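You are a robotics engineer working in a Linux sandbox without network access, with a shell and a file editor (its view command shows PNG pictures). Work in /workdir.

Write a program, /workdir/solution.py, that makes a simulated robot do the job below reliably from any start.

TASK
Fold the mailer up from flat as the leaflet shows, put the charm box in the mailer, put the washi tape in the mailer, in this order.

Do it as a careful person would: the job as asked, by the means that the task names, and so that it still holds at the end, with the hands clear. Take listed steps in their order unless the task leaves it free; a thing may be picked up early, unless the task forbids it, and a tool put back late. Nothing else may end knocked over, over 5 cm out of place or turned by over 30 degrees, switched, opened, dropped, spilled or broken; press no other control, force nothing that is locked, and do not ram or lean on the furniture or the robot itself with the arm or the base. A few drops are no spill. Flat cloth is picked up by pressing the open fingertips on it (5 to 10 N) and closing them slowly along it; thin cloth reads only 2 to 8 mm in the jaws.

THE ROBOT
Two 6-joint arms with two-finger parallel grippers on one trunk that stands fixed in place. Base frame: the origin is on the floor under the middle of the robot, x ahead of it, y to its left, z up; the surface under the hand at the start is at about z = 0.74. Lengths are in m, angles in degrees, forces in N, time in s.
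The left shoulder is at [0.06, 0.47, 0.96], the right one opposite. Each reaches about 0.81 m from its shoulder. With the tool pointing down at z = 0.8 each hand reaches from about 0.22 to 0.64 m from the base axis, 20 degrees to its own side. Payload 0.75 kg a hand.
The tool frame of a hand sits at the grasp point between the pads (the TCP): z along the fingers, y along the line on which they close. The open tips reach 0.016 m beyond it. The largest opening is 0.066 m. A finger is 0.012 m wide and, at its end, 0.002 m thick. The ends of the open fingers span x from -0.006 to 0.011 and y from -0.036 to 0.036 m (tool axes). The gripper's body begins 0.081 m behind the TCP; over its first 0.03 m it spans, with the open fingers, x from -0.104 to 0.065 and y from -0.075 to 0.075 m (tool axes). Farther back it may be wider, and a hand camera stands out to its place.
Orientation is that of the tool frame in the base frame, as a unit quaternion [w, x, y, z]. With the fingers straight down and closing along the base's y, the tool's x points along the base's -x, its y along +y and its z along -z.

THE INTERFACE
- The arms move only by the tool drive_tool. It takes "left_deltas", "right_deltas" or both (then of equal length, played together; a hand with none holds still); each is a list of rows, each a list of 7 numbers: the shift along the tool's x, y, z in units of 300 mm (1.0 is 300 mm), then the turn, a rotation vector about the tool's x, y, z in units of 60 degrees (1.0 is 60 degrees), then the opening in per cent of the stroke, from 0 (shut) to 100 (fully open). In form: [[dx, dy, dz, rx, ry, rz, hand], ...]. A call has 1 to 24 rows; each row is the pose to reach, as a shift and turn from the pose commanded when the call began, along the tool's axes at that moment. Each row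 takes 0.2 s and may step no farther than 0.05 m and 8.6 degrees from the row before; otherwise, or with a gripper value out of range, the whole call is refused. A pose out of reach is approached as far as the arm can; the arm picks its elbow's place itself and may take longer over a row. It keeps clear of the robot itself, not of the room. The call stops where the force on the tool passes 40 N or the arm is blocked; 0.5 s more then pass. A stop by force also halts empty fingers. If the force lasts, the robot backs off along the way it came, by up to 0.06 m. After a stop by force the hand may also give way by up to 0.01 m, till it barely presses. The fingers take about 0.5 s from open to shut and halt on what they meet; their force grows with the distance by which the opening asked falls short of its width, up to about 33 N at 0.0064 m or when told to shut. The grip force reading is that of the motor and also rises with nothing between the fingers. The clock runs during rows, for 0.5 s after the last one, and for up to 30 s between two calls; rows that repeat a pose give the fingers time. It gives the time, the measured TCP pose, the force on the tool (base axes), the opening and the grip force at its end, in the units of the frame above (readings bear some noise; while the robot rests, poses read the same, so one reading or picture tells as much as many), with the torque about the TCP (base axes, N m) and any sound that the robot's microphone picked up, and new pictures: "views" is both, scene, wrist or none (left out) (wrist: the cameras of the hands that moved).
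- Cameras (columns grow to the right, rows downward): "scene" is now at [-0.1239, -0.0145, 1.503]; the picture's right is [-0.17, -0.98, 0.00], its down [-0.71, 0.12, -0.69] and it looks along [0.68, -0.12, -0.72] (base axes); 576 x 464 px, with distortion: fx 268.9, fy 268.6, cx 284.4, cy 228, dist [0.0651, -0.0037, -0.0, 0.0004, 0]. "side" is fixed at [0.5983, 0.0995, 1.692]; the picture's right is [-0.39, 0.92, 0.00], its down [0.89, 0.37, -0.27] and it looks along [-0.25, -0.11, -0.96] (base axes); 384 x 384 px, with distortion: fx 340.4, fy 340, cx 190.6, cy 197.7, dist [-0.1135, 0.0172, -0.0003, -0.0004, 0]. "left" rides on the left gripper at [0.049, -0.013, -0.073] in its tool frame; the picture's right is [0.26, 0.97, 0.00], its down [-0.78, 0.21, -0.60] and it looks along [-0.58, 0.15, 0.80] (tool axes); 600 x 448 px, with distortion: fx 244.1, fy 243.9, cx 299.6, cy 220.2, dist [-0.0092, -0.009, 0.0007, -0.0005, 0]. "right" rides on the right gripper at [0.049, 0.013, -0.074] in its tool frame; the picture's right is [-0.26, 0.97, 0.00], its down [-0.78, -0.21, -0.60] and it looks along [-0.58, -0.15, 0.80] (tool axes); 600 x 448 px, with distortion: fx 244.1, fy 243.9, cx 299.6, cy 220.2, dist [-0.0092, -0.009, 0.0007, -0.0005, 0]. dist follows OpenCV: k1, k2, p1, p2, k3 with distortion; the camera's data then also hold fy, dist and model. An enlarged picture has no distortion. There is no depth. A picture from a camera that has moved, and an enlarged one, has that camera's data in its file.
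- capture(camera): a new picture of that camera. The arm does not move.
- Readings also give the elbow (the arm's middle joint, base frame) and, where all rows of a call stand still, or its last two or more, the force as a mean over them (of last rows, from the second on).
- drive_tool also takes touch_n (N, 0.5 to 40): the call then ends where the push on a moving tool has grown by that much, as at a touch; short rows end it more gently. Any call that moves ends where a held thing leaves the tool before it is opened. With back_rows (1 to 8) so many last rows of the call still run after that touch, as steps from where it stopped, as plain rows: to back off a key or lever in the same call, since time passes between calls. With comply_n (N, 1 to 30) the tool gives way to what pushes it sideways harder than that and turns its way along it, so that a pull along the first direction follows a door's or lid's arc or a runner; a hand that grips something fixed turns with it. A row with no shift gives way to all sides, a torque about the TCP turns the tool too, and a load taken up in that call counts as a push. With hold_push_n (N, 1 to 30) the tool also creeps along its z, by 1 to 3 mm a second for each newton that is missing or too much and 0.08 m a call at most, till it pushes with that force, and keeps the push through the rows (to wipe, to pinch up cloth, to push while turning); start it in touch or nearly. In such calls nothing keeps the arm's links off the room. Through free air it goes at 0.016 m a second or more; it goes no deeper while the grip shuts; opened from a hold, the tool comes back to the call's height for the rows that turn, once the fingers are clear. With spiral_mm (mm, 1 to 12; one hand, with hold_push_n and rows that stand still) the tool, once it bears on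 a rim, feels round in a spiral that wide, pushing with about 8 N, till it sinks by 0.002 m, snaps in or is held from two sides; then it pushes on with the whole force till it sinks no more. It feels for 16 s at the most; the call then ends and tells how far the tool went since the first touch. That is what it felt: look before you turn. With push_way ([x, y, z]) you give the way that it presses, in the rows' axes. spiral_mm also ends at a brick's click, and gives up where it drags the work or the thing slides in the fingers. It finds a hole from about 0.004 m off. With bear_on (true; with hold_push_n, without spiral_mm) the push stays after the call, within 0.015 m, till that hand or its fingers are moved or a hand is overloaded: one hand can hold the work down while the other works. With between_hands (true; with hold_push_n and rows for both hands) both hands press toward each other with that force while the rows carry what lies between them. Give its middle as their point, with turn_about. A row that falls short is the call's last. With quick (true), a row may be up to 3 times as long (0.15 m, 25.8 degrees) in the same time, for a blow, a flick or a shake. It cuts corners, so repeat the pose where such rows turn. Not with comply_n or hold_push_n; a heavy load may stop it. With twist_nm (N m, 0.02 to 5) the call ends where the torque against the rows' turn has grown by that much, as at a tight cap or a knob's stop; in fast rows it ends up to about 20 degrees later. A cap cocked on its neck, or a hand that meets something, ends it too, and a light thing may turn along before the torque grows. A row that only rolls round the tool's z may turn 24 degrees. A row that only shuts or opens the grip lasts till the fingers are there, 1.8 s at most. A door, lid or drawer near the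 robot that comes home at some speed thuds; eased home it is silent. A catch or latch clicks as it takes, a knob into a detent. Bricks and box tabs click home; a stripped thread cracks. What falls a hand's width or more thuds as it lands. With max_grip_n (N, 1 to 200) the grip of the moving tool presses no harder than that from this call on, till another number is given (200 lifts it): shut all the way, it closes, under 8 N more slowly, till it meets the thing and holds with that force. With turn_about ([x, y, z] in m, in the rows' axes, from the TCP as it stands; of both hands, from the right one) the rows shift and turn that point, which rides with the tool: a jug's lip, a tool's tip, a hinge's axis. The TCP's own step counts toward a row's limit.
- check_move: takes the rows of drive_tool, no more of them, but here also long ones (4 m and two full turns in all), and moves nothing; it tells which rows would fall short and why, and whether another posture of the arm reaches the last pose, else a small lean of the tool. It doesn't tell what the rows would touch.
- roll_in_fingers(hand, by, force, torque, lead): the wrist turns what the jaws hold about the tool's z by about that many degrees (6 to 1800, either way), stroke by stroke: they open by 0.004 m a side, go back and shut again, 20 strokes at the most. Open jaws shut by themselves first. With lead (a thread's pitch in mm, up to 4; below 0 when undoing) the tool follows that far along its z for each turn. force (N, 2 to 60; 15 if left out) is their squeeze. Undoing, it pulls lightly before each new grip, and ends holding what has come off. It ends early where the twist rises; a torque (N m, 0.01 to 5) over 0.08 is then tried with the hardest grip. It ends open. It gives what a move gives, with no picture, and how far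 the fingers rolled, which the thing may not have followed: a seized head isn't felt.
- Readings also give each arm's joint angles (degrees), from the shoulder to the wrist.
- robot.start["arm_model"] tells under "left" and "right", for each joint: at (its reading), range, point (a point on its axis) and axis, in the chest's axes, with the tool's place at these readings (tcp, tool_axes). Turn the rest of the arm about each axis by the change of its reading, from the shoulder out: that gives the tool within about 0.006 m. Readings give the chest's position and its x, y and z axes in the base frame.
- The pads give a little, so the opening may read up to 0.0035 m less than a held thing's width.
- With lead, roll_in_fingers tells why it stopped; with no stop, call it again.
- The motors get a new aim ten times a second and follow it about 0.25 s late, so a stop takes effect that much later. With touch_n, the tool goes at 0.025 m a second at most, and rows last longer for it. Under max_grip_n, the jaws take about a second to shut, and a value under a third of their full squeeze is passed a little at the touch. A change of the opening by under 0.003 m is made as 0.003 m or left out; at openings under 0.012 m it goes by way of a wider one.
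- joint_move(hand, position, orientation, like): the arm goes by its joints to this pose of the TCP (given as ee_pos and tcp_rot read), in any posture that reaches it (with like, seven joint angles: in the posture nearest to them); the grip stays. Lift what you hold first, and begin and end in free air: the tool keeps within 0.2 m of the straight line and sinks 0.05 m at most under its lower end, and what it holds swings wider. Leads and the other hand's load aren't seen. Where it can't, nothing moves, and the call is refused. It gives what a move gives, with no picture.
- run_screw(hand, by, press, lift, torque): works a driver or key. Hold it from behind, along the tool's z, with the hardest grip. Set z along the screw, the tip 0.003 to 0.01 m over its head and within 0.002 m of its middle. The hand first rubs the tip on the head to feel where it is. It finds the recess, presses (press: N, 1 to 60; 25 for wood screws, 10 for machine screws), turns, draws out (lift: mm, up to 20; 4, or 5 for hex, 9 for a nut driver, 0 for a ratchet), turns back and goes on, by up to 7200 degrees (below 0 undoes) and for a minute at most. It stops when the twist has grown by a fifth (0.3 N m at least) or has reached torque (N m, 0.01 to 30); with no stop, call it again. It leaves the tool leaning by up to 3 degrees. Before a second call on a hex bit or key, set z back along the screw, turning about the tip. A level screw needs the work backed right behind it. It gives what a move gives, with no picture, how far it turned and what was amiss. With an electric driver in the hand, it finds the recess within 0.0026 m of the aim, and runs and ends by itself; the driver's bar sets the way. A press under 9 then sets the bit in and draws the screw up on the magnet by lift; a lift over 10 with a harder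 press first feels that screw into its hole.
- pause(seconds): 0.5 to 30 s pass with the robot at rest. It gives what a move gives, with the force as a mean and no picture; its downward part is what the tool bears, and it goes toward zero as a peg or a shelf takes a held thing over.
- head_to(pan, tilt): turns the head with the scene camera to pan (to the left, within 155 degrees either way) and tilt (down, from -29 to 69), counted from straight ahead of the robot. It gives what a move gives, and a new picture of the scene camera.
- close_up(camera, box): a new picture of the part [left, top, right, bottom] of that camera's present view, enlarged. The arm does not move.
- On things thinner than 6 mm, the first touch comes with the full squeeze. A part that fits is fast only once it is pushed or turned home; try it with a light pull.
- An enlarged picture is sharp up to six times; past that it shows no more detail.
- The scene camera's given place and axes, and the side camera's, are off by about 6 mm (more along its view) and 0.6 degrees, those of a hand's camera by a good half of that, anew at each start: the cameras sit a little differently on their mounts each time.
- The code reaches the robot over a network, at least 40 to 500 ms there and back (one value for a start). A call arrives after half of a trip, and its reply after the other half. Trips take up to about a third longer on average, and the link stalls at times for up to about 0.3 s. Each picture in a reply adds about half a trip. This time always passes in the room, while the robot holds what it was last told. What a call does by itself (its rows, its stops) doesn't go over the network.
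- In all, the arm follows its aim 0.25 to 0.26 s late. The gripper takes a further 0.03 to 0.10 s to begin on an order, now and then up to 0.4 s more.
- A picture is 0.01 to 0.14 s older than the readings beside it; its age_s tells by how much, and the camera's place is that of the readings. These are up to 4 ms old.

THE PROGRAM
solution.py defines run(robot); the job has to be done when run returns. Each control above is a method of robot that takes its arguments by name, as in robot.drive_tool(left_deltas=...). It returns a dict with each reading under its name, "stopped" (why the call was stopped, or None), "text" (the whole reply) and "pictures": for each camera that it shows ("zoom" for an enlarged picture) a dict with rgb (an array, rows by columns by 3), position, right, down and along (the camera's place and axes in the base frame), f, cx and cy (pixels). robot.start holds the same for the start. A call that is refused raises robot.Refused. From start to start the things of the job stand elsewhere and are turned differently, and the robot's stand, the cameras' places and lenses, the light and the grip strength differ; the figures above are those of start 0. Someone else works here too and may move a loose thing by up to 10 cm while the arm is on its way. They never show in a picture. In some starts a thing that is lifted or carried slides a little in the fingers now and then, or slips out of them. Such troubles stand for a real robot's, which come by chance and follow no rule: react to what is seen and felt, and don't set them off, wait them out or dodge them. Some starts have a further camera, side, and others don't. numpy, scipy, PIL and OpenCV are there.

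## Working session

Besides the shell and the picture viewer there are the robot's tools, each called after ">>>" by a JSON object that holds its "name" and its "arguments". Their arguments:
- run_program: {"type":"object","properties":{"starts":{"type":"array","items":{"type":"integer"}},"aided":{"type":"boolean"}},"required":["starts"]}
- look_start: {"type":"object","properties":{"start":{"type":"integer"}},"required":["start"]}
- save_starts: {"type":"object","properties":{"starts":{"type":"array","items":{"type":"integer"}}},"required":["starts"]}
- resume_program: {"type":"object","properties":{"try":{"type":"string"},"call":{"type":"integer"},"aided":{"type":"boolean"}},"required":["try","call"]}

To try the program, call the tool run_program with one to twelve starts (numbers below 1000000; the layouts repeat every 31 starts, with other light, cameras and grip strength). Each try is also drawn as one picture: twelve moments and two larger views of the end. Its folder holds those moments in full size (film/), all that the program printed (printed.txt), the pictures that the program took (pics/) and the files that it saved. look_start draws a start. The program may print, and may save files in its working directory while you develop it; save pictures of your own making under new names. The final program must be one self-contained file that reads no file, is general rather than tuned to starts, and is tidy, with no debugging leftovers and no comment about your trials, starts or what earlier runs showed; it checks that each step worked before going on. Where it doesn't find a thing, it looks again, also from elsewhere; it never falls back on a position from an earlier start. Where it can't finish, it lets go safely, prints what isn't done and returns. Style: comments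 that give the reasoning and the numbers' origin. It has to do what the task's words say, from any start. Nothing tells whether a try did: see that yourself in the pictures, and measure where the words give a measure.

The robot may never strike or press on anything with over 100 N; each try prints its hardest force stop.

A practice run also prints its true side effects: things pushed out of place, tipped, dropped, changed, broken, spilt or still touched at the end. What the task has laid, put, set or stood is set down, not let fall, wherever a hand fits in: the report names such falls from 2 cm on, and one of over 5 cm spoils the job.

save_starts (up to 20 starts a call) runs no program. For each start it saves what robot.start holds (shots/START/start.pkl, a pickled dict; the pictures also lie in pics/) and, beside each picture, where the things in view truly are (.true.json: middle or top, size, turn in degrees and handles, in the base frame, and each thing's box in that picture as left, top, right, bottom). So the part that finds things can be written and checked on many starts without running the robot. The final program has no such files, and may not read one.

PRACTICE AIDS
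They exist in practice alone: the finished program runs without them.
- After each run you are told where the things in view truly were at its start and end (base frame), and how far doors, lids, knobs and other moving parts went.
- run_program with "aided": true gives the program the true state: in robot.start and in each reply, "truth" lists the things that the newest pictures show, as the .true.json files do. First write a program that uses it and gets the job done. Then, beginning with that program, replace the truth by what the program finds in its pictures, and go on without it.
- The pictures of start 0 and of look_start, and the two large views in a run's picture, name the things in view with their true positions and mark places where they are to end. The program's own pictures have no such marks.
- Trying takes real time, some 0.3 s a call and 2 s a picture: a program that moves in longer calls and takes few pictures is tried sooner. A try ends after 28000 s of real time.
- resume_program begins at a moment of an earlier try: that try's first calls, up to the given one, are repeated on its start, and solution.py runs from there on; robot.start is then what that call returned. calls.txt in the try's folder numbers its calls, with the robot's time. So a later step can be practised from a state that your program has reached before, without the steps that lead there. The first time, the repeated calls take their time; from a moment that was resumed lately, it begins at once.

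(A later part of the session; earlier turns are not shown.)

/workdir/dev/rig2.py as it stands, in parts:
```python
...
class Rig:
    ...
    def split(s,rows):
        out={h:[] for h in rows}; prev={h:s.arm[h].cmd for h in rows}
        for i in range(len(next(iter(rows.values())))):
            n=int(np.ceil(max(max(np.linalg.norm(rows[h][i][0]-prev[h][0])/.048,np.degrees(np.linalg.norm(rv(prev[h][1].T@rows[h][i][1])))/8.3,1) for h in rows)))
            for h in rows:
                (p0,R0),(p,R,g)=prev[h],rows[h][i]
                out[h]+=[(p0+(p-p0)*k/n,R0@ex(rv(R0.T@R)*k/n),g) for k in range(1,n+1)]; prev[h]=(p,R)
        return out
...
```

>>> {"name": "run_program", "arguments": {"starts": [826004,731902,264118,395561,88427,560783]}}

```text
start 826004: the program ran to its end; ended at 660 s after 318 calls; force stops 1, the hardest at 40 N; side effects: none; picture: runs/087_start826004/film.png
truly, at the start (base frame, m): mailer middle [0.437, 0.065, 0.741], turned 100.0 degrees; charm box middle [0.306, 0.335, 0.753], turned -137.0 degrees; mailer inside top [0.433, 0.064, 0.743], turned 100.0 degrees; washi tape middle [0.309, -0.369, 0.75], turned 48.0 degrees; mailer right outer wall middle [0.412, 0.203, 0.741], turned to 0.0 degrees (shut 90.0, open 0.0); mailer right back ear middle [0.318, 0.18, 0.741], turned to 0.0 degrees (shut 90.0, open 0.0); mailer right wall top middle [0.406, 0.237, 0.741], turned to 0.0 degrees (shut 90.0, open 0.0); mailer right inner wall middle [0.4, 0.271, 0.741], turned to 0.0 degrees (shut 90.0, open 0.0); mailer left back ear middle [0.365, -0.085, 0.741], turned to 0.0 degrees (shut 90.0, open 0.0); mailer right front ear middle [0.508, 0.214, 0.741], turned to 0.0 degrees (shut 90.0, open 0.0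); mailer back wall middle [0.34, 0.047, 0.741], turned to 0.0 degrees (shut 90.0, open 0.0); mailer left wall top middle [0.467, -0.107, 0.741], turned to 0.0 degrees (shut 90.0, open 0.0); mailer left inner wall middle [0.474, -0.141, 0.741], turned to 0.0 degrees (shut 90.0, open 0.0); mailer left outer wall middle [0.461, -0.073, 0.741], turned to 0.0 degrees (shut 90.0, open 0.0); mailer front wall middle [0.533, 0.082, 0.741], turned to 0.0 degrees (shut 90.0, open 0.0); sequin pot middle [0.53, -0.28, 0.759], turned -90.0 degrees
truly, at the end (base frame, m): mailer middle [0.456, 0.003, 0.741], turned 85.0 degrees; charm box middle [0.463, 0.033, 0.756], turned -95.0 degrees; mailer inside top [0.452, 0.003, 0.743], turned 85.0 degrees; washi tape middle [0.452, -0.039, 0.753], turned 80.0 degrees; mailer left wall top middle [0.447, -0.102, 0.805], turned to 80.3 degrees (shut 90.0, open 0.0); mailer right wall top middle [0.465, 0.108, 0.805], turned to 80.4 degrees (shut 90.0, open 0.0); mailer left outer wall middle [0.446, -0.105, 0.773], turned to 89.6 degrees (shut 90.0, open 0.0); mailer left back ear middle [0.41, -0.098, 0.772], turned to 89.6 degrees (shut 90.0, open 0.0); mailer right back ear middle [0.429, 0.111, 0.772], turned to 89.6 degrees (shut 90.0, open 0.0); mailer left inner wall middle [0.447, -0.098, 0.775], turned to 99.0 degrees (shut 90.0, open 0.0); sequin pot middle [0.53, -0.28, 0.759], turned -90.0 degrees; mailer right outer wall middle [0.466, 0.111, 0.773], turned to 89.6 degrees (shut 90.0, open 0.0); mailer right inner wall middle [0.465, 0.104, 0.775], turned to 98.9 degrees (shut 90.0, open 0.0); mailer left front ear middle [0.483, -0.105, 0.772], turned to 89.6 degrees (shut 90.0, open 0.0); mailer right front ear middle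 [0.502, 0.104, 0.772], turned to 89.6 degrees (shut 90.0, open 0.0); mailer back wall middle [0.39, 0.009, 0.773], turned to 90.2 degrees (shut 90.0, open 0.0)
truly, parts that move: mailer right outer wall turns from 90 (shut) to 0 (open) degrees: 0 at the start, -2.7 to 90.4 on the way, 89.6 at the end; mailer right back ear turns from 90 (shut) to 0 (open) degrees: 0 at the start, -76.6 to 172 on the way, 89.6 at the end; mailer right wall top turns from 90 (shut) to 0 (open) degrees: 0 at the start, 0 to 99.4 on the way, 80.4 at the end; mailer right inner wall turns from 90 (shut) to 0 (open) degrees: 0 at the start, -0.1 to 110.3 on the way, 98.9 at the end; mailer left back ear turns from 90 (shut) to 0 (open) degrees: 0 at the start, -76.6 to 172 on the way, 89.6 at the end; mailer right front ear turns from 90 (shut) to 0 (open) degrees: 0 at the start, -77.1 to 172 on the way, 89.6 at the end; mailer back wall turns from 90 (shut) to 0 (open) degrees: 0 at the start, -0.1 to 160.9 on the way, 90.2 at the end; mailer left wall top turns from 90 (shut) to 0 (open) degrees: 0 at the start, 0 to 98.7 on the way, 80.3 at the end
fold_wall: stopped in row 3 (right hand): the force on the tool passed its limit at 40 N (the readings are from after the stop); the commanded pose is now the measured one
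carry: the charm box is not between the fingers
The mailer is folded, and the charm box and the washi tape are in it.

start 731902: the program ran to its end; ended at 657 s after 309 calls; force stops 0; side effects: none; picture: runs/087_start731902/film.png
truly, at the start (base frame, m): mailer middle [0.443, 0.011, 0.741], turned -101.0 degrees; charm box middle [0.568, 0.338, 0.753], turned 105.0 degrees; mailer inside top [0.447, 0.01, 0.743], turned -101.0 degrees; washi tape middle [0.499, -0.292, 0.75], turned -24.0 degrees; mailer left front ear middle [0.374, 0.162, 0.741], turned to 0.0 degrees (shut 90.0, open 0.0); mailer right front ear middle [0.323, -0.103, 0.741], turned to 0.0 degrees (shut 90.0, open 0.0); mailer right outer wall middle [0.417, -0.126, 0.741], turned to 0.0 degrees (shut 90.0, open 0.0); mailer right wall top middle [0.41, -0.161, 0.741], turned to 0.0 degrees (shut 90.0, open 0.0); mailer left wall top middle [0.477, 0.183, 0.741], turned to 0.0 degrees (shut 90.0, open 0.0); mailer left outer wall middle [0.47, 0.148, 0.741], turned to 0.0 degrees (shut 90.0, open 0.0); mailer left inner wall middle [0.483, 0.216, 0.741], turned to 0.0 degrees (shut 90.0, open 0.0); mailer right inner wall middle [0.404, -0.194, 0.741], turned to 0.0 degrees (shut 90.0, open 0.0); mailer front wall middle [0.347, 0.03, 0.741], turned to 0.0 degrees (shut 90.0, open 0.0); mailer right back ear middle [0.513, -0.14, 0.741], turned to 0.0 degrees (shut 90.0, open 0.0); mailer left back ear middle [0.564, 0.125, 0.741], turned to 0.0 degrees (shut 90.0, open 0.0); mailer back wall middle [0.54, -0.008, 0.741], turned to 0.0 degrees (shut 90.0, open 0.0)
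truly, at the end (base frame, m): mailer middle [0.467, 0.004, 0.741], turned -99.0 degrees; charm box middle [0.471, 0.034, 0.756], turned 171.0 degrees; mailer inside top [0.471, 0.003, 0.743], turned -99.0 degrees; washi tape middle [0.46, -0.035, 0.753], turned 25.0 degrees; mailer right wall top middle [0.451, -0.1, 0.805], turned to 80.5 degrees (shut 90.0, open 0.0); mailer left wall top middle [0.483, 0.108, 0.805], turned to 80.1 degrees (shut 90.0, open 0.0); mailer left front ear middle [0.447, 0.113, 0.771], turned to 89.6 degrees (shut 90.0, open 0.0); mailer right outer wall middle [0.45, -0.103, 0.773], turned to 89.6 degrees (shut 90.0, open 0.0); mailer left outer wall middle [0.483, 0.111, 0.773], turned to 89.6 degrees (shut 90.0, open 0.0); mailer right front ear middle [0.415, -0.095, 0.771], turned to 89.6 degrees (shut 90.0, open 0.0); mailer right inner wall middle [0.451, -0.096, 0.775], turned to 98.8 degrees (shut 90.0, open 0.0); mailer left inner wall middle [0.482, 0.104, 0.775], turned to 99.1 degrees (shut 90.0, open 0.0); mailer right back ear middle [0.487, -0.106, 0.772], turned to 89.6 degrees (shut 90.0, open 0.0); mailer left back ear middle [0.519, 0.102, 0.772], turned to 89.6 degrees (shut 90.0, open 0.0); sequin pot middle [0.58, -0.33, 0.759], turned -90.0 degrees; mailer front wall middle [0.401, 0.014, 0.773], turned to 90.5 degrees (shut 90.0, open 0.0)
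truly, parts that move: mailer left front ear turns from 90 (shut) to 0 (open) degrees: 0 at the start, -78 to 172 on the way, 89.6 at the end; mailer right front ear turns from 90 (shut) to 0 (open) degrees: 0 at the start, -78 to 172 on the way, 89.6 at the end; mailer right outer wall turns from 90 (shut) to 0 (open) degrees: 0 at the start, -0.1 to 90.4 on the way, 89.6 at the end; mailer right wall top turns from 90 (shut) to 0 (open) degrees: 0 at the start, 0 to 99.4 on the way, 80.5 at the end; mailer left wall top turns from 90 (shut) to 0 (open) degrees: 0 at the start, 0 to 99.2 on the way, 80.1 at the end; mailer left outer wall turns from 90 (shut) to 0 (open) degrees: 0 at the start, -1.7 to 90.4 on the way, 89.6 at the end; mailer left inner wall turns from 90 (shut) to 0 (open) degrees: 0 at the start, -0.1 to 110.1 on the way, 99.1 at the end; mailer right inner wall turns from 90 (shut) to 0 (open) degrees: 0 at the start, 0 to 110.1 on the way, 98.8 at the end
The mailer is folded, and the charm box and the washi tape are in it.

start 264118: the program ran to its end; ended at 805 s after 323 calls; force stops 0; side effects: none; picture: runs/087_start264118/film.png
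truly, at the start (base frame, m): mailer middle [0.43, -0.005, 0.741], turned -57.0 degrees; charm box middle [0.496, 0.296, 0.753], turned 160.0 degrees; mailer inside top [0.434, -0.003, 0.743], turned -57.0 degrees; washi tape middle [0.345, -0.224, 0.75], turned -175.0 degrees; mailer front wall middle [0.348, -0.057, 0.741], turned to 0.0 degrees (shut 90.0, open 0.0); mailer right front ear middle [0.421, -0.17, 0.741], turned to 0.0 degrees (shut 90.0, open 0.0); mailer left inner wall middle [0.318, 0.172, 0.741], turned to 0.0 degrees (shut 90.0, open 0.0); mailer left wall top middle [0.336, 0.143, 0.741], turned to 0.0 degrees (shut 90.0, open 0.0); mailer right outer wall middle [0.506, -0.123, 0.741], turned to 0.0 degrees (shut 90.0, open 0.0); mailer left outer wall middle [0.355, 0.113, 0.741], turned to 0.0 degrees (shut 90.0, open 0.0); mailer right wall top middle [0.524, -0.152, 0.741], turned to 0.0 degrees (shut 90.0, open 0.0); mailer left front ear middle [0.276, 0.057, 0.741], turned to 0.0 degrees (shut 90.0, open 0.0); mailer left back ear middle [0.44, 0.161, 0.741], turned to 0.0 degrees (shut 90.0, open 0.0); mailer right inner wall middle [0.543, -0.181, 0.741], turned to 0.0 degrees (shut 90.0, open 0.0); mailer right back ear middle [0.585, -0.066, 0.741], turned to 0.0 degrees (shut 90.0, open 0.0); mailer back wall middle [0.513, 0.048, 0.741], turned to 0.0 degrees (shut 90.0, open 0.0)
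truly, at the end (base frame, m): mailer middle [0.458, 0.001, 0.741], turned -96.0 degrees; charm box middle [0.46, 0.031, 0.756], turned 174.0 degrees; mailer inside top [0.462, 0.001, 0.743], turned -96.0 degrees; washi tape middle [0.456, -0.043, 0.753], turned 141.0 degrees; mailer right wall top middle [0.447, -0.103, 0.805], turned to 80.1 degrees (shut 90.0, open 0.0); mailer left wall top middle [0.47, 0.106, 0.805], turned to 80.2 degrees (shut 90.0, open 0.0); mailer right outer wall middle [0.446, -0.107, 0.773], turned to 89.6 degrees (shut 90.0, open 0.0); mailer right front ear middle [0.411, -0.099, 0.771], turned to 89.6 degrees (shut 90.0, open 0.0); mailer right inner wall middle [0.447, -0.099, 0.775], turned to 99.2 degrees (shut 90.0, open 0.0); mailer left front ear middle [0.434, 0.11, 0.771], turned to 89.6 degrees (shut 90.0, open 0.0); mailer right back ear middle [0.483, -0.107, 0.772], turned to 89.6 degrees (shut 90.0, open 0.0); mailer left outer wall middle [0.47, 0.109, 0.773], turned to 89.6 degrees (shut 90.0, open 0.0); mailer left inner wall middle [0.469, 0.102, 0.775], turned to 99.0 degrees (shut 90.0, open 0.0); mailer left back ear middle [0.507, 0.102, 0.772], turned to 89.6 degrees (shut 90.0, open 0.0); sequin pot middle [0.58, -0.33, 0.759], turned -90.0 degrees; mailer front wall middle [0.392, 0.009, 0.773], turned to 90.5 degrees (shut 90.0, open 0.0)
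truly, parts that move: mailer front wall turns from 90 (shut) to 0 (open) degrees: 0 at the start, -0.1 to 161.2 on the way, 90.5 at the end; mailer right front ear turns from 90 (shut) to 0 (open) degrees: 0 at the start, -78 to 172 on the way, 89.6 at the end; mailer left inner wall turns from 90 (shut) to 0 (open) degrees: 0 at the start, -0.1 to 110.4 on the way, 99 at the end; mailer left wall top turns from 90 (shut) to 0 (open) degrees: 0 at the start, 0 to 99 on the way, 80.2 at the end; mailer right outer wall turns from 90 (shut) to 0 (open) degrees: 0 at the start, 0 to 90.4 on the way, 89.6 at the end; mailer left outer wall turns from 90 (shut) to 0 (open) degrees: 0 at the start, -1.3 to 90.4 on the way, 89.6 at the end; mailer right wall top turns from 90 (shut) to 0 (open) degrees: 0 at the start, 0 to 99.3 on the way, 80.1 at the end; mailer left front ear turns from 90 (shut) to 0 (open) degrees: 0 at the start, -78 to 172 on the way, 89.6 at the end
The mailer is folded, and the charm box and the washi tape are in it.

start 395561: the program ran to its end; ended at 661 s after 330 calls; force stops 0; side effects: none; picture: runs/087_start395561/film.png
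truly, at the start (base frame, m): mailer middle [0.393, 0.08, 0.741], turned -123.0 degrees; charm box middle [0.369, 0.342, 0.753], turned 58.0 degrees; mailer inside top [0.396, 0.078, 0.743], turned -123.0 degrees; washi tape middle [0.318, -0.252, 0.75], turned 15.0 degrees; mailer right inner wall middle [0.279, -0.095, 0.741], turned to 0.0 degrees (shut 90.0, open 0.0); mailer right wall top middle [0.298, -0.067, 0.741], turned to 0.0 degrees (shut 90.0, open 0.0); mailer right back ear middle [0.401, -0.085, 0.741], turned to 0.0 degrees (shut 90.0, open 0.0); mailer right outer wall middle [0.317, -0.037, 0.741], turned to 0.0 degrees (shut 90.0, open 0.0); mailer front wall middle [0.31, 0.134, 0.741], turned to 0.0 degrees (shut 90.0, open 0.0); mailer right front ear middle [0.238, 0.02, 0.741], turned to 0.0 degrees (shut 90.0, open 0.0); mailer left front ear middle [0.385, 0.246, 0.741], turned to 0.0 degrees (shut 90.0, open 0.0); mailer back wall middle [0.475, 0.027, 0.741], turned to 0.0 degrees (shut 90.0, open 0.0); mailer left outer wall middle [0.469, 0.198, 0.741], turned to 0.0 degrees (shut 90.0, open 0.0); sequin pot middle [0.53, -0.28, 0.759], turned -90.0 degrees; mailer left wall top middle [0.488, 0.227, 0.741], turned to 0.0 degrees (shut 90.0, open 0.0); mailer left inner wall middle [0.506, 0.256, 0.741], turned to 0.0 degrees (shut 90.0, open 0.0)
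truly, at the end (base frame, m): mailer middle [0.466, 0.002, 0.741], turned -97.0 degrees; charm box middle [0.468, 0.028, 0.756], turned 83.0 degrees; mailer inside top [0.47, 0.001, 0.743], turned -97.0 degrees; washi tape middle [0.463, -0.042, 0.753], turned 92.0 degrees; mailer right wall top middle [0.454, -0.103, 0.805], turned to 80.4 degrees (shut 90.0, open 0.0); mailer left wall top middle [0.478, 0.106, 0.805], turned to 80.0 degrees (shut 90.0, open 0.0); mailer left front ear middle [0.441, 0.11, 0.772], turned to 89.6 degrees (shut 90.0, open 0.0); mailer left outer wall middle [0.478, 0.109, 0.773], turned to 89.6 degrees (shut 90.0, open 0.0); mailer right outer wall middle [0.453, -0.106, 0.773], turned to 89.6 degrees (shut 90.0, open 0.0); mailer right front ear middle [0.417, -0.099, 0.772], turned to 89.6 degrees (shut 90.0, open 0.0); mailer left inner wall middle [0.477, 0.102, 0.775], turned to 99.2 degrees (shut 90.0, open 0.0); mailer right inner wall middle [0.454, -0.099, 0.775], turned to 98.9 degrees (shut 90.0, open 0.0); sequin pot middle [0.53, -0.28, 0.759], turned -90.0 degrees; mailer right back ear middle [0.491, -0.107, 0.772], turned to 89.6 degrees (shut 90.0, open 0.0); mailer left back ear middle [0.514, 0.102, 0.772], turned to 89.6 degrees (shut 90.0, open 0.0); mailer front wall middle [0.4, 0.009, 0.773], turned to 90.0 degrees (shut 90.0, open 0.0)
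truly, parts that move: mailer right inner wall turns from 90 (shut) to 0 (open) degrees: 0 at the start, -0.1 to 110.6 on the way, 98.9 at the end; mailer right wall top turns from 90 (shut) to 0 (open) degrees: 0 at the start, 0 to 99.5 on the way, 80.4 at the end; mailer right back ear turns from 90 (shut) to 0 (open) degrees: 0 at the start, -76.8 to 172 on the way, 89.6 at the end; mailer right outer wall turns from 90 (shut) to 0 (open) degrees: 0 at the start, -0.1 to 90.4 on the way, 89.6 at the end; mailer front wall turns from 90 (shut) to 0 (open) degrees: 0 at the start, -0.1 to 160.8 on the way, 90 at the end; mailer right front ear turns from 90 (shut) to 0 (open) degrees: 0 at the start, -76.5 to 172 on the way, 89.6 at the end; mailer left front ear turns from 90 (shut) to 0 (open) degrees: 0 at the start, -76.5 to 172 on the way, 89.6 at the end; mailer back wall turns from 90 (shut) to 0 (open) degrees: 0 at the start, 0 to 160.9 on the way, 89.2 at the end
carry: the washi tape is not between the fingers
The mailer is folded, and the charm box and the washi tape are in it.

start 88427: the program ran to its end; ended at 723 s after 319 calls; force stops 0; side effects: none; picture: runs/087_start88427/film.png
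truly, at the start (base frame, m): mailer middle [0.397, -0.009, 0.741], turned -119.0 degrees; charm box middle [0.522, 0.401, 0.753], turned -15.0 degrees; mailer inside top [0.401, -0.011, 0.743], turned -119.0 degrees; washi tape middle [0.49, -0.261, 0.75], turned -30.0 degrees; mailer right wall top middle [0.313, -0.163, 0.741], turned to 0.0 degrees (shut 90.0, open 0.0); mailer right outer wall middle [0.33, -0.132, 0.741], turned to 0.0 degrees (shut 90.0, open 0.0); mailer left front ear middle [0.377, 0.156, 0.741], turned to 0.0 degrees (shut 90.0, open 0.0); mailer right inner wall middle [0.297, -0.193, 0.741], turned to 0.0 degrees (shut 90.0, open 0.0); mailer right back ear middle [0.417, -0.174, 0.741], turned to 0.0 degrees (shut 90.0, open 0.0); mailer right front ear middle [0.248, -0.081, 0.741], turned to 0.0 degrees (shut 90.0, open 0.0); mailer left wall top middle [0.481, 0.144, 0.741], turned to 0.0 degrees (shut 90.0, open 0.0); mailer left outer wall middle [0.464, 0.114, 0.741], turned to 0.0 degrees (shut 90.0, open 0.0); mailer left inner wall middle [0.497, 0.175, 0.741], turned to 0.0 degrees (shut 90.0, open 0.0); mailer front wall middle [0.311, 0.038, 0.741], turned to 0.0 degrees (shut 90.0, open 0.0); mailer back wall middle [0.483, -0.056, 0.741], turned to 0.0 degrees (shut 90.0, open 0.0); sequin pot middle [0.48, -0.33, 0.759], turned -90.0 degrees
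truly, at the end (base frame, m): mailer middle [0.471, 0.011, 0.741], turned -98.0 degrees; charm box middle [0.475, 0.036, 0.756], turned -8.0 degrees; mailer inside top [0.475, 0.01, 0.743], turned -98.0 degrees; washi tape middle [0.466, -0.03, 0.753], turned 61.0 degrees; mailer right wall top middle [0.457, -0.093, 0.805], turned to 80.2 degrees (shut 90.0, open 0.0); mailer left wall top middle [0.485, 0.115, 0.805], turned to 80.4 degrees (shut 90.0, open 0.0); sequin pot middle [0.48, -0.33, 0.759], turned -90.0 degrees; mailer left front ear middle [0.449, 0.12, 0.772], turned to 89.6 degrees (shut 90.0, open 0.0); mailer right outer wall middle [0.457, -0.097, 0.773], turned to 89.6 degrees (shut 90.0, open 0.0); mailer right front ear middle [0.421, -0.088, 0.772], turned to 89.6 degrees (shut 90.0, open 0.0); mailer right inner wall middle [0.457, -0.09, 0.775], turned to 99.1 degrees (shut 90.0, open 0.0); mailer left outer wall middle [0.486, 0.118, 0.773], turned to 89.6 degrees (shut 90.0, open 0.0); mailer left inner wall middle [0.485, 0.111, 0.775], turned to 98.9 degrees (shut 90.0, open 0.0); mailer right back ear middle [0.494, -0.098, 0.772], turned to 89.6 degrees (shut 90.0, open 0.0); mailer left back ear middle [0.522, 0.11, 0.772], turned to 89.6 degrees (shut 90.0, open 0.0); mailer front wall middle [0.405, 0.02, 0.773], turned to 90.3 degrees (shut 90.0, open 0.0)
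truly, parts that move: mailer right wall top turns from 90 (shut) to 0 (open) degrees: 0 at the start, 0 to 99.3 on the way, 80.2 at the end; mailer right outer wall turns from 90 (shut) to 0 (open) degrees: 0 at the start, -0.1 to 90.4 on the way, 89.6 at the end; mailer left front ear turns from 90 (shut) to 0 (open) degrees: 0 at the start, -77.9 to 172 on the way, 89.6 at the end; mailer right inner wall turns from 90 (shut) to 0 (open) degrees: 0 at the start, 0 to 108.8 on the way, 99.1 at the end; mailer right back ear turns from 90 (shut) to 0 (open) degrees: 0 at the start, -75 to 172 on the way, 89.6 at the end; mailer right front ear turns from 90 (shut) to 0 (open) degrees: 0 at the start, -77.9 to 172 on the way, 89.6 at the end; mailer left wall top turns from 90 (shut) to 0 (open) degrees: 0 at the start, 0 to 99.1 on the way, 80.4 at the end; mailer left outer wall turns from 90 (shut) to 0 (open) degrees: 0 at the start, -1.2 to 90.4 on the way, 89.6 at the end
carry: the washi tape is not between the fingers
The mailer is folded, and the charm box and the washi tape are in it.

start 560783: the program ran to its end; ended at 692 s after 314 calls; force stops 1, the hardest at 40 N; side effects: none; picture: runs/087_start560783/film.png
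truly, at the start (base frame, m): mailer middle [0.496, -0.03, 0.741], turned 106.0 degrees; charm box middle [0.481, 0.348, 0.753], turned -113.0 degrees; mailer inside top [0.493, -0.031, 0.743], turned 106.0 degrees; washi tape middle [0.421, -0.467, 0.75], turned -106.0 degrees; mailer right back ear middle [0.366, 0.073, 0.741], turned to 0.0 degrees (shut 90.0, open 0.0); mailer right inner wall middle [0.439, 0.171, 0.741], turned to 0.0 degrees (shut 90.0, open 0.0); mailer right wall top middle [0.448, 0.138, 0.741], turned to 0.0 degrees (shut 90.0, open 0.0); mailer right outer wall middle [0.458, 0.105, 0.741], turned to 0.0 degrees (shut 90.0, open 0.0); mailer back wall middle [0.402, -0.057, 0.741], turned to 0.0 degrees (shut 90.0, open 0.0); mailer right front ear middle [0.552, 0.126, 0.741], turned to 0.0 degrees (shut 90.0, open 0.0); mailer left back ear middle [0.44, -0.186, 0.741], turned to 0.0 degrees (shut 90.0, open 0.0); mailer front wall middle [0.591, -0.003, 0.741], turned to 0.0 degrees (shut 90.0, open 0.0); mailer left outer wall middle [0.535, -0.164, 0.741], turned to 0.0 degrees (shut 90.0, open 0.0); mailer left wall top middle [0.544, -0.198, 0.741], turned to 0.0 degrees (shut 90.0, open 0.0); mailer left inner wall middle [0.554, -0.231, 0.741], turned to 0.0 degrees (shut 90.0, open 0.0); sequin pot middle [0.53, -0.38, 0.759], turned -90.0 degrees
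truly, at the end (base frame, m): mailer middle [0.473, -0.002, 0.741], turned 82.0 degrees; charm box middle [0.473, 0.022, 0.756], turned -99.0 degrees; mailer inside top [0.469, -0.002, 0.743], turned 82.0 degrees; washi tape middle [0.466, -0.046, 0.753], turned -60.0 degrees; mailer left wall top middle [0.458, -0.106, 0.805], turned to 80.3 degrees (shut 90.0, open 0.0); mailer right wall top middle [0.489, 0.102, 0.805], turned to 80.2 degrees (shut 90.0, open 0.0); mailer right back ear middle [0.453, 0.107, 0.771], turned to 89.6 degrees (shut 90.0, open 0.0); mailer left outer wall middle [0.457, -0.11, 0.773], turned to 89.6 degrees (shut 90.0, open 0.0); mailer left back ear middle [0.422, -0.101, 0.771], turned to 89.6 degrees (shut 90.0, open 0.0); mailer left inner wall middle [0.458, -0.103, 0.775], turned to 99.0 degrees (shut 90.0, open 0.0); mailer right outer wall middle [0.489, 0.105, 0.773], turned to 89.6 degrees (shut 90.0, open 0.0); mailer right inner wall middle [0.488, 0.098, 0.775], turned to 99.1 degrees (shut 90.0, open 0.0); mailer left front ear middle [0.494, -0.112, 0.772], turned to 89.6 degrees (shut 90.0, open 0.0); sequin pot middle [0.53, -0.38, 0.759], turned -90.0 degrees; mailer right front ear middle [0.525, 0.096, 0.772], turned to 89.6 degrees (shut 90.0, open 0.0); mailer back wall middle [0.408, 0.007, 0.773], turned to 90.5 degrees (shut 90.0, open 0.0)
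truly, parts that move: mailer right back ear turns from 90 (shut) to 0 (open) degrees: 0 at the start, -78.8 to 172 on the way, 89.6 at the end; mailer right inner wall turns from 90 (shut) to 0 (open) degrees: 0 at the start, -0.2 to 109.9 on the way, 99.1 at the end; mailer right wall top turns from 90 (shut) to 0 (open) degrees: 0 at the start, 0 to 98.4 on the way, 80.2 at the end; mailer right outer wall turns from 90 (shut) to 0 (open) degrees: 0 at the start, -1.7 to 90.2 on the way, 89.6 at the end; mailer back wall turns from 90 (shut) to 0 (open) degrees: 0 at the start, -0.1 to 161.9 on the way, 90.5 at the end; mailer right front ear turns from 90 (shut) to 0 (open) degrees: 0 at the start, -75.3 to 172 on the way, 89.6 at the end; mailer left back ear turns from 90 (shut) to 0 (open) degrees: 0 at the start, -78.8 to 172 on the way, 89.6 at the end; mailer front wall turns from 90 (shut) to 0 (open) degrees: 0 at the start, 0 to 160.5 on the way, 89.2 at the end
fold_wall: stopped in row 6 (right hand): the force on the tool passed its limit at 40 N (the readings are from after the stop); the commanded pose is now the measured one
The mailer is folded, and the charm box and the washi tape are in it.
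```

```bash
cd /workdir/runs; ls 087_start826004/film; cat > /workdir/src/ends.py <<'P'
import sys,glob
from PIL import Image, ImageDraw
ds=[d for a in sys.argv[1:] for d in sorted(glob.glob(f'/workdir/runs/{a}_*'))]
tiles=[]
for d in ds:
    f=sorted(glob.glob(d+'/pics/*_zoom.png'),key=lambda p:int(p.split('/')[-1].split('_')[0]))[-1]
    im=Image.open(f).convert('RGB'); im.thumbnail((400,330)); ImageDraw.Draw(im).text((4,4),d.split('_start')[1],fill=(255,0,0)); tiles.append(im)
W=Image.new('RGB',(1200,330*((len(tiles)+2)//3)))
for i,t in enumerate(tiles): W.paste(t,(400*(i%3),330*(i//3)))
W.save('/tmp/m.png')
P
python3 /workdir/src/ends.py 087
```

```text
00_0s.png
01_20s.png
02_57s.png
03_82s.png
04_107s.png
05_141s.png
06_197s.png
07_251s.png
08_320s.png
09_401s.png
10_570s.png
11_660s.png
```

View /tmp/m.png

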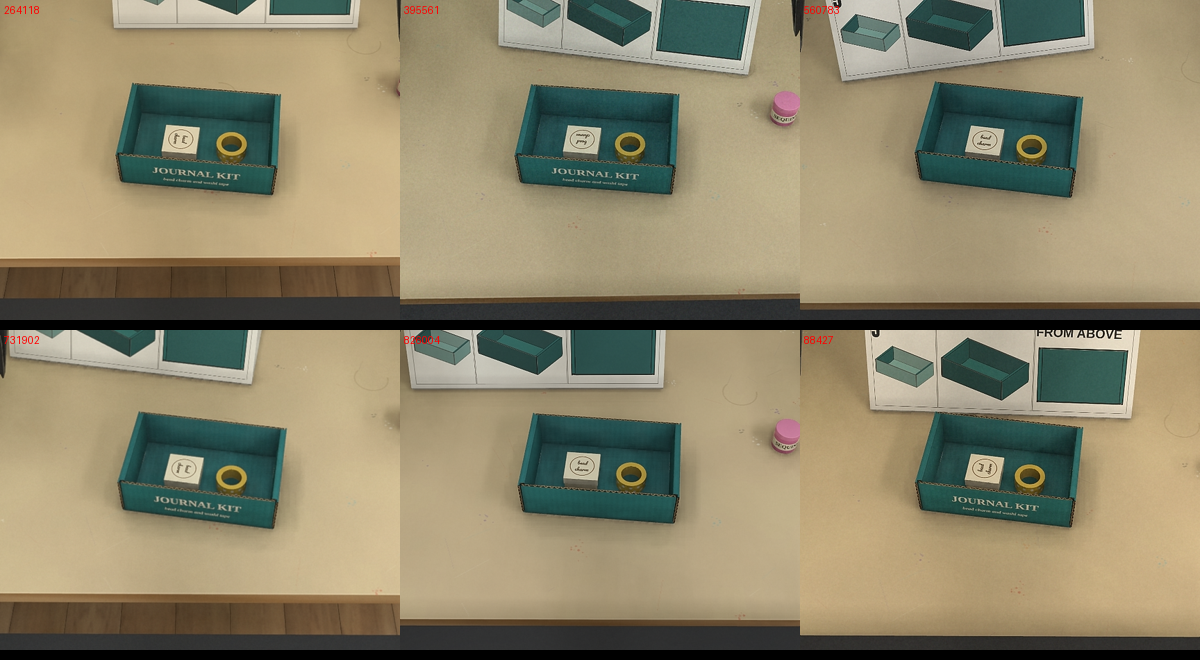

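>>> {"name": "run_program", "arguments": {"starts": [977015,143236,419850,652099,24680,871313,310000,713002,62003,930005,186006,372007]}}

```text
start 977015: the program ran to its end; ended at 652 s after 301 calls; force stops 0; side effects: none; picture: runs/088_start977015/film.png
truly, at the start (base frame, m): mailer middle [0.494, 0.045, 0.741], turned -109.0 degrees; charm box middle [0.569, 0.351, 0.753], turned -127.0 degrees; mailer inside top [0.498, 0.043, 0.743], turned -109.0 degrees; washi tape middle [0.508, -0.32, 0.75], turned 159.0 degrees; mailer left front ear middle [0.445, 0.203, 0.741], turned to 0.0 degrees (shut 90.0, open 0.0); mailer front wall middle [0.401, 0.076, 0.741], turned to 0.0 degrees (shut 90.0, open 0.0); mailer left outer wall middle [0.538, 0.177, 0.741], turned to 0.0 degrees (shut 90.0, open 0.0); mailer right front ear middle [0.359, -0.052, 0.741], turned to 0.0 degrees (shut 90.0, open 0.0); mailer left wall top middle [0.55, 0.21, 0.741], turned to 0.0 degrees (shut 90.0, open 0.0); mailer right inner wall middle [0.427, -0.154, 0.741], turned to 0.0 degrees (shut 90.0, open 0.0); mailer right wall top middle [0.438, -0.121, 0.741], turned to 0.0 degrees (shut 90.0, open 0.0); mailer left inner wall middle [0.561, 0.243, 0.741], turned to 0.0 degrees (shut 90.0, open 0.0); mailer right outer wall middle [0.449, -0.088, 0.741], turned to 0.0 degrees (shut 90.0, open 0.0); mailer left back ear middle [0.628, 0.141, 0.741], turned to 0.0 degrees (shut 90.0, open 0.0); mailer right back ear middle [0.542, -0.114, 0.741], turned to 0.0 degrees (shut 90.0, open 0.0); mailer back wall middle [0.587, 0.013, 0.741], turned to 0.0 degrees (shut 90.0, open 0.0)
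truly, at the end (base frame, m): mailer middle [0.463, 0.001, 0.741], turned -97.0 degrees; charm box middle [0.465, 0.03, 0.756], turned -97.0 degrees; mailer inside top [0.467, 0.0, 0.743], turned -97.0 degrees; washi tape middle [0.46, -0.037, 0.753], turned -172.0 degrees; mailer right wall top middle [0.45, -0.104, 0.805], turned to 80.1 degrees (shut 90.0, open 0.0); mailer left wall top middle [0.475, 0.105, 0.805], turned to 80.2 degrees (shut 90.0, open 0.0); mailer left front ear middle [0.439, 0.109, 0.772], turned to 89.6 degrees (shut 90.0, open 0.0); mailer right outer wall middle [0.45, -0.107, 0.773], turned to 89.6 degrees (shut 90.0, open 0.0); mailer right front ear middle [0.414, -0.099, 0.772], turned to 89.6 degrees (shut 90.0, open 0.0); mailer right inner wall middle [0.451, -0.1, 0.775], turned to 99.1 degrees (shut 90.0, open 0.0); mailer left outer wall middle [0.476, 0.108, 0.773], turned to 89.6 degrees (shut 90.0, open 0.0); mailer left inner wall middle [0.475, 0.101, 0.775], turned to 99.0 degrees (shut 90.0, open 0.0); mailer right back ear middle [0.487, -0.108, 0.772], turned to 89.6 degrees (shut 90.0, open 0.0); mailer left back ear middle [0.512, 0.101, 0.772], turned to 89.6 degrees (shut 90.0, open 0.0); mailer front wall middle [0.397, 0.008, 0.773], turned to 90.3 degrees (shut 90.0, open 0.0); sequin pot middle [0.63, -0.28, 0.759], turned -90.0 degrees
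truly, parts that move: mailer left front ear turns from 90 (shut) to 0 (open) degrees: 0 at the start, -77.2 to 172 on the way, 89.6 at the end; mailer front wall turns from 90 (shut) to 0 (open) degrees: 0 at the start, 0 to 161 on the way, 90.3 at the end; mailer left outer wall turns from 90 (shut) to 0 (open) degrees: 0 at the start, -2.4 to 90.4 on the way, 89.6 at the end; mailer right front ear turns from 90 (shut) to 0 (open) degrees: 0 at the start, -77.2 to 172 on the way, 89.6 at the end; mailer left wall top turns from 90 (shut) to 0 (open) degrees: 0 at the start, 0 to 99.4 on the way, 80.2 at the end; mailer right inner wall turns from 90 (shut) to 0 (open) degrees: 0 at the start, 0 to 109.8 on the way, 99.1 at the end; mailer right wall top turns from 90 (shut) to 0 (open) degrees: 0 at the start, 0 to 99.4 on the way, 80.1 at the end; mailer left inner wall turns from 90 (shut) to 0 (open) degrees: 0 at the start, -0.2 to 109.1 on the way, 99 at the end
The mailer is folded, and the charm box and the washi tape are in it.

start 143236: the program ran to its end; ended at 642 s after 310 calls; force stops 1, the hardest at 40 N; side effects: none; picture: runs/088_start143236/film.png
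truly, at the start (base frame, m): mailer middle [0.435, 0.02, 0.741], turned -98.0 degrees; charm box middle [0.473, 0.343, 0.753], turned -111.0 degrees; mailer inside top [0.439, 0.019, 0.743], turned -98.0 degrees; washi tape middle [0.467, -0.343, 0.75], turned 113.0 degrees; mailer left front ear middle [0.358, 0.167, 0.741], turned to 0.0 degrees (shut 90.0, open 0.0); mailer left outer wall middle [0.454, 0.159, 0.741], turned to 0.0 degrees (shut 90.0, open 0.0); mailer left wall top middle [0.459, 0.193, 0.741], turned to 0.0 degrees (shut 90.0, open 0.0); mailer left inner wall middle [0.464, 0.227, 0.741], turned to 0.0 degrees (shut 90.0, open 0.0); mailer right front ear middle [0.321, -0.1, 0.741], turned to 0.0 degrees (shut 90.0, open 0.0); mailer right outer wall middle [0.416, -0.119, 0.741], turned to 0.0 degrees (shut 90.0, open 0.0); mailer right wall top middle [0.411, -0.153, 0.741], turned to 0.0 degrees (shut 90.0, open 0.0); mailer front wall middle [0.338, 0.034, 0.741], turned to 0.0 degrees (shut 90.0, open 0.0); mailer right inner wall middle [0.406, -0.187, 0.741], turned to 0.0 degrees (shut 90.0, open 0.0); mailer left back ear middle [0.549, 0.14, 0.741], turned to 0.0 degrees (shut 90.0, open 0.0); mailer right back ear middle [0.512, -0.127, 0.741], turned to 0.0 degrees (shut 90.0, open 0.0); mailer back wall middle [0.532, 0.007, 0.741], turned to 0.0 degrees (shut 90.0, open 0.0)
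truly, at the end (base frame, m): mailer middle [0.451, 0.003, 0.741], turned -96.0 degrees; charm box middle [0.453, 0.029, 0.756], turned -97.0 degrees; mailer inside top [0.455, 0.003, 0.743], turned -96.0 degrees; washi tape middle [0.448, -0.039, 0.753], turned 165.0 degrees; mailer right wall top middle [0.439, -0.101, 0.805], turned to 80.4 degrees (shut 90.0, open 0.0); mailer left wall top middle [0.463, 0.108, 0.805], turned to 80.2 degrees (shut 90.0, open 0.0); mailer left front ear middle [0.427, 0.112, 0.772], turned to 89.6 degrees (shut 90.0, open 0.0); mailer right outer wall middle [0.439, -0.105, 0.773], turned to 89.6 degrees (shut 90.0, open 0.0); mailer left outer wall middle [0.463, 0.111, 0.773], turned to 89.6 degrees (shut 90.0, open 0.0); mailer right front ear middle [0.403, -0.097, 0.772], turned to 89.6 degrees (shut 90.0, open 0.0); mailer right inner wall middle [0.44, -0.098, 0.775], turned to 98.9 degrees (shut 90.0, open 0.0); mailer left inner wall middle [0.463, 0.104, 0.775], turned to 99.1 degrees (shut 90.0, open 0.0); mailer right back ear middle [0.476, -0.106, 0.772], turned to 89.6 degrees (shut 90.0, open 0.0); mailer left back ear middle [0.5, 0.103, 0.772], turned to 89.6 degrees (shut 90.0, open 0.0); sequin pot middle [0.58, -0.33, 0.759], turned -90.0 degrees; mailer front wall middle [0.385, 0.011, 0.773], turned to 90.3 degrees (shut 90.0, open 0.0)
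truly, parts that move: mailer left front ear turns from 90 (shut) to 0 (open) degrees: 0 at the start, -77.5 to 172 on the way, 89.6 at the end; mailer left outer wall turns from 90 (shut) to 0 (open) degrees: 0 at the start, -3.5 to 90.4 on the way, 89.6 at the end; mailer left wall top turns from 90 (shut) to 0 (open) degrees: 0 at the start, 0 to 99.3 on the way, 80.2 at the end; mailer left inner wall turns from 90 (shut) to 0 (open) degrees: 0 at the start, -0.2 to 109.9 on the way, 99.1 at the end; mailer right front ear turns from 90 (shut) to 0 (open) degrees: 0 at the start, -77.5 to 172 on the way, 89.6 at the end; mailer right outer wall turns from 90 (shut) to 0 (open) degrees: 0 at the start, -0.1 to 90.3 on the way, 89.6 at the end; mailer right wall top turns from 90 (shut) to 0 (open) degrees: 0 at the start, 0 to 99.3 on the way, 80.4 at the end; mailer front wall turns from 90 (shut) to 0 (open) degrees: 0 at the start, -0.1 to 161.1 on the way, 90.3 at the end
fold_wall: stopped in row 3 (right hand): the force on the tool passed its limit at 40 N (the readings are from after the stop); the commanded pose is now the measured one
The mailer is folded, and the charm box and the washi tape are in it.

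start 419850: the program ran to its end; ended at 655 s after 293 calls; force stops 0; side effects: none; picture: runs/088_start419850/film.png
truly, at the start (base frame, m): mailer middle [0.413, -0.034, 0.741], turned 123.0 degrees; charm box middle [0.518, 0.447, 0.753], turned 13.0 degrees; mailer inside top [0.409, -0.036, 0.743], turned 123.0 degrees; washi tape middle [0.303, -0.252, 0.75], turned -127.0 degrees; mailer right front ear middle [0.421, 0.132, 0.741], turned to 0.0 degrees (shut 90.0, open 0.0); mailer right inner wall middle [0.3, 0.142, 0.741], turned to 0.0 degrees (shut 90.0, open 0.0); mailer right wall top middle [0.318, 0.113, 0.741], turned to 0.0 degrees (shut 90.0, open 0.0); mailer right outer wall middle [0.337, 0.083, 0.741], turned to 0.0 degrees (shut 90.0, open 0.0); mailer back wall middle [0.33, -0.087, 0.741], turned to 0.0 degrees (shut 90.0, open 0.0); mailer front wall middle [0.495, 0.019, 0.741], turned to 0.0 degrees (shut 90.0, open 0.0); mailer right back ear middle [0.258, 0.027, 0.741], turned to 0.0 degrees (shut 90.0, open 0.0); mailer left back ear middle [0.404, -0.2, 0.741], turned to 0.0 degrees (shut 90.0, open 0.0); mailer left outer wall middle [0.489, -0.152, 0.741], turned to 0.0 degrees (shut 90.0, open 0.0); mailer left wall top middle [0.507, -0.181, 0.741], turned to 0.0 degrees (shut 90.0, open 0.0); mailer left inner wall middle [0.526, -0.21, 0.741], turned to 0.0 degrees (shut 90.0, open 0.0); mailer left front ear middle [0.567, -0.095, 0.741], turned to 0.0 degrees (shut 90.0, open 0.0)
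truly, at the end (base frame, m): mailer middle [0.464, 0.001, 0.741], turned 84.0 degrees; charm box middle [0.467, 0.029, 0.756], turned 84.0 degrees; mailer inside top [0.46, 0.001, 0.743], turned 84.0 degrees; washi tape middle [0.461, -0.039, 0.753], turned -81.0 degrees; mailer left wall top middle [0.454, -0.104, 0.805], turned to 80.4 degrees (shut 90.0, open 0.0); mailer right wall top middle [0.475, 0.105, 0.805], turned to 80.0 degrees (shut 90.0, open 0.0); mailer left outer wall middle [0.454, -0.107, 0.773], turned to 89.6 degrees (shut 90.0, open 0.0); mailer left inner wall middle [0.454, -0.1, 0.775], turned to 98.8 degrees (shut 90.0, open 0.0); mailer right back ear middle [0.439, 0.109, 0.771], turned to 89.6 degrees (shut 90.0, open 0.0); sequin pot middle [0.53, -0.28, 0.759], turned -90.0 degrees; mailer right outer wall middle [0.475, 0.109, 0.773], turned to 89.6 degrees (shut 90.0, open 0.0); mailer left front ear middle [0.491, -0.108, 0.772], turned to 89.6 degrees (shut 90.0, open 0.0); mailer right inner wall middle [0.475, 0.102, 0.775], turned to 99.2 degrees (shut 90.0, open 0.0); mailer right front ear middle [0.512, 0.102, 0.772], turned to 89.6 degrees (shut 90.0, open 0.0); mailer back wall middle [0.399, 0.007, 0.773], turned to 90.6 degrees (shut 90.0, open 0.0); mailer front wall middle [0.531, -0.006, 0.773], turned to 89.3 degrees (shut 90.0, open 0.0)
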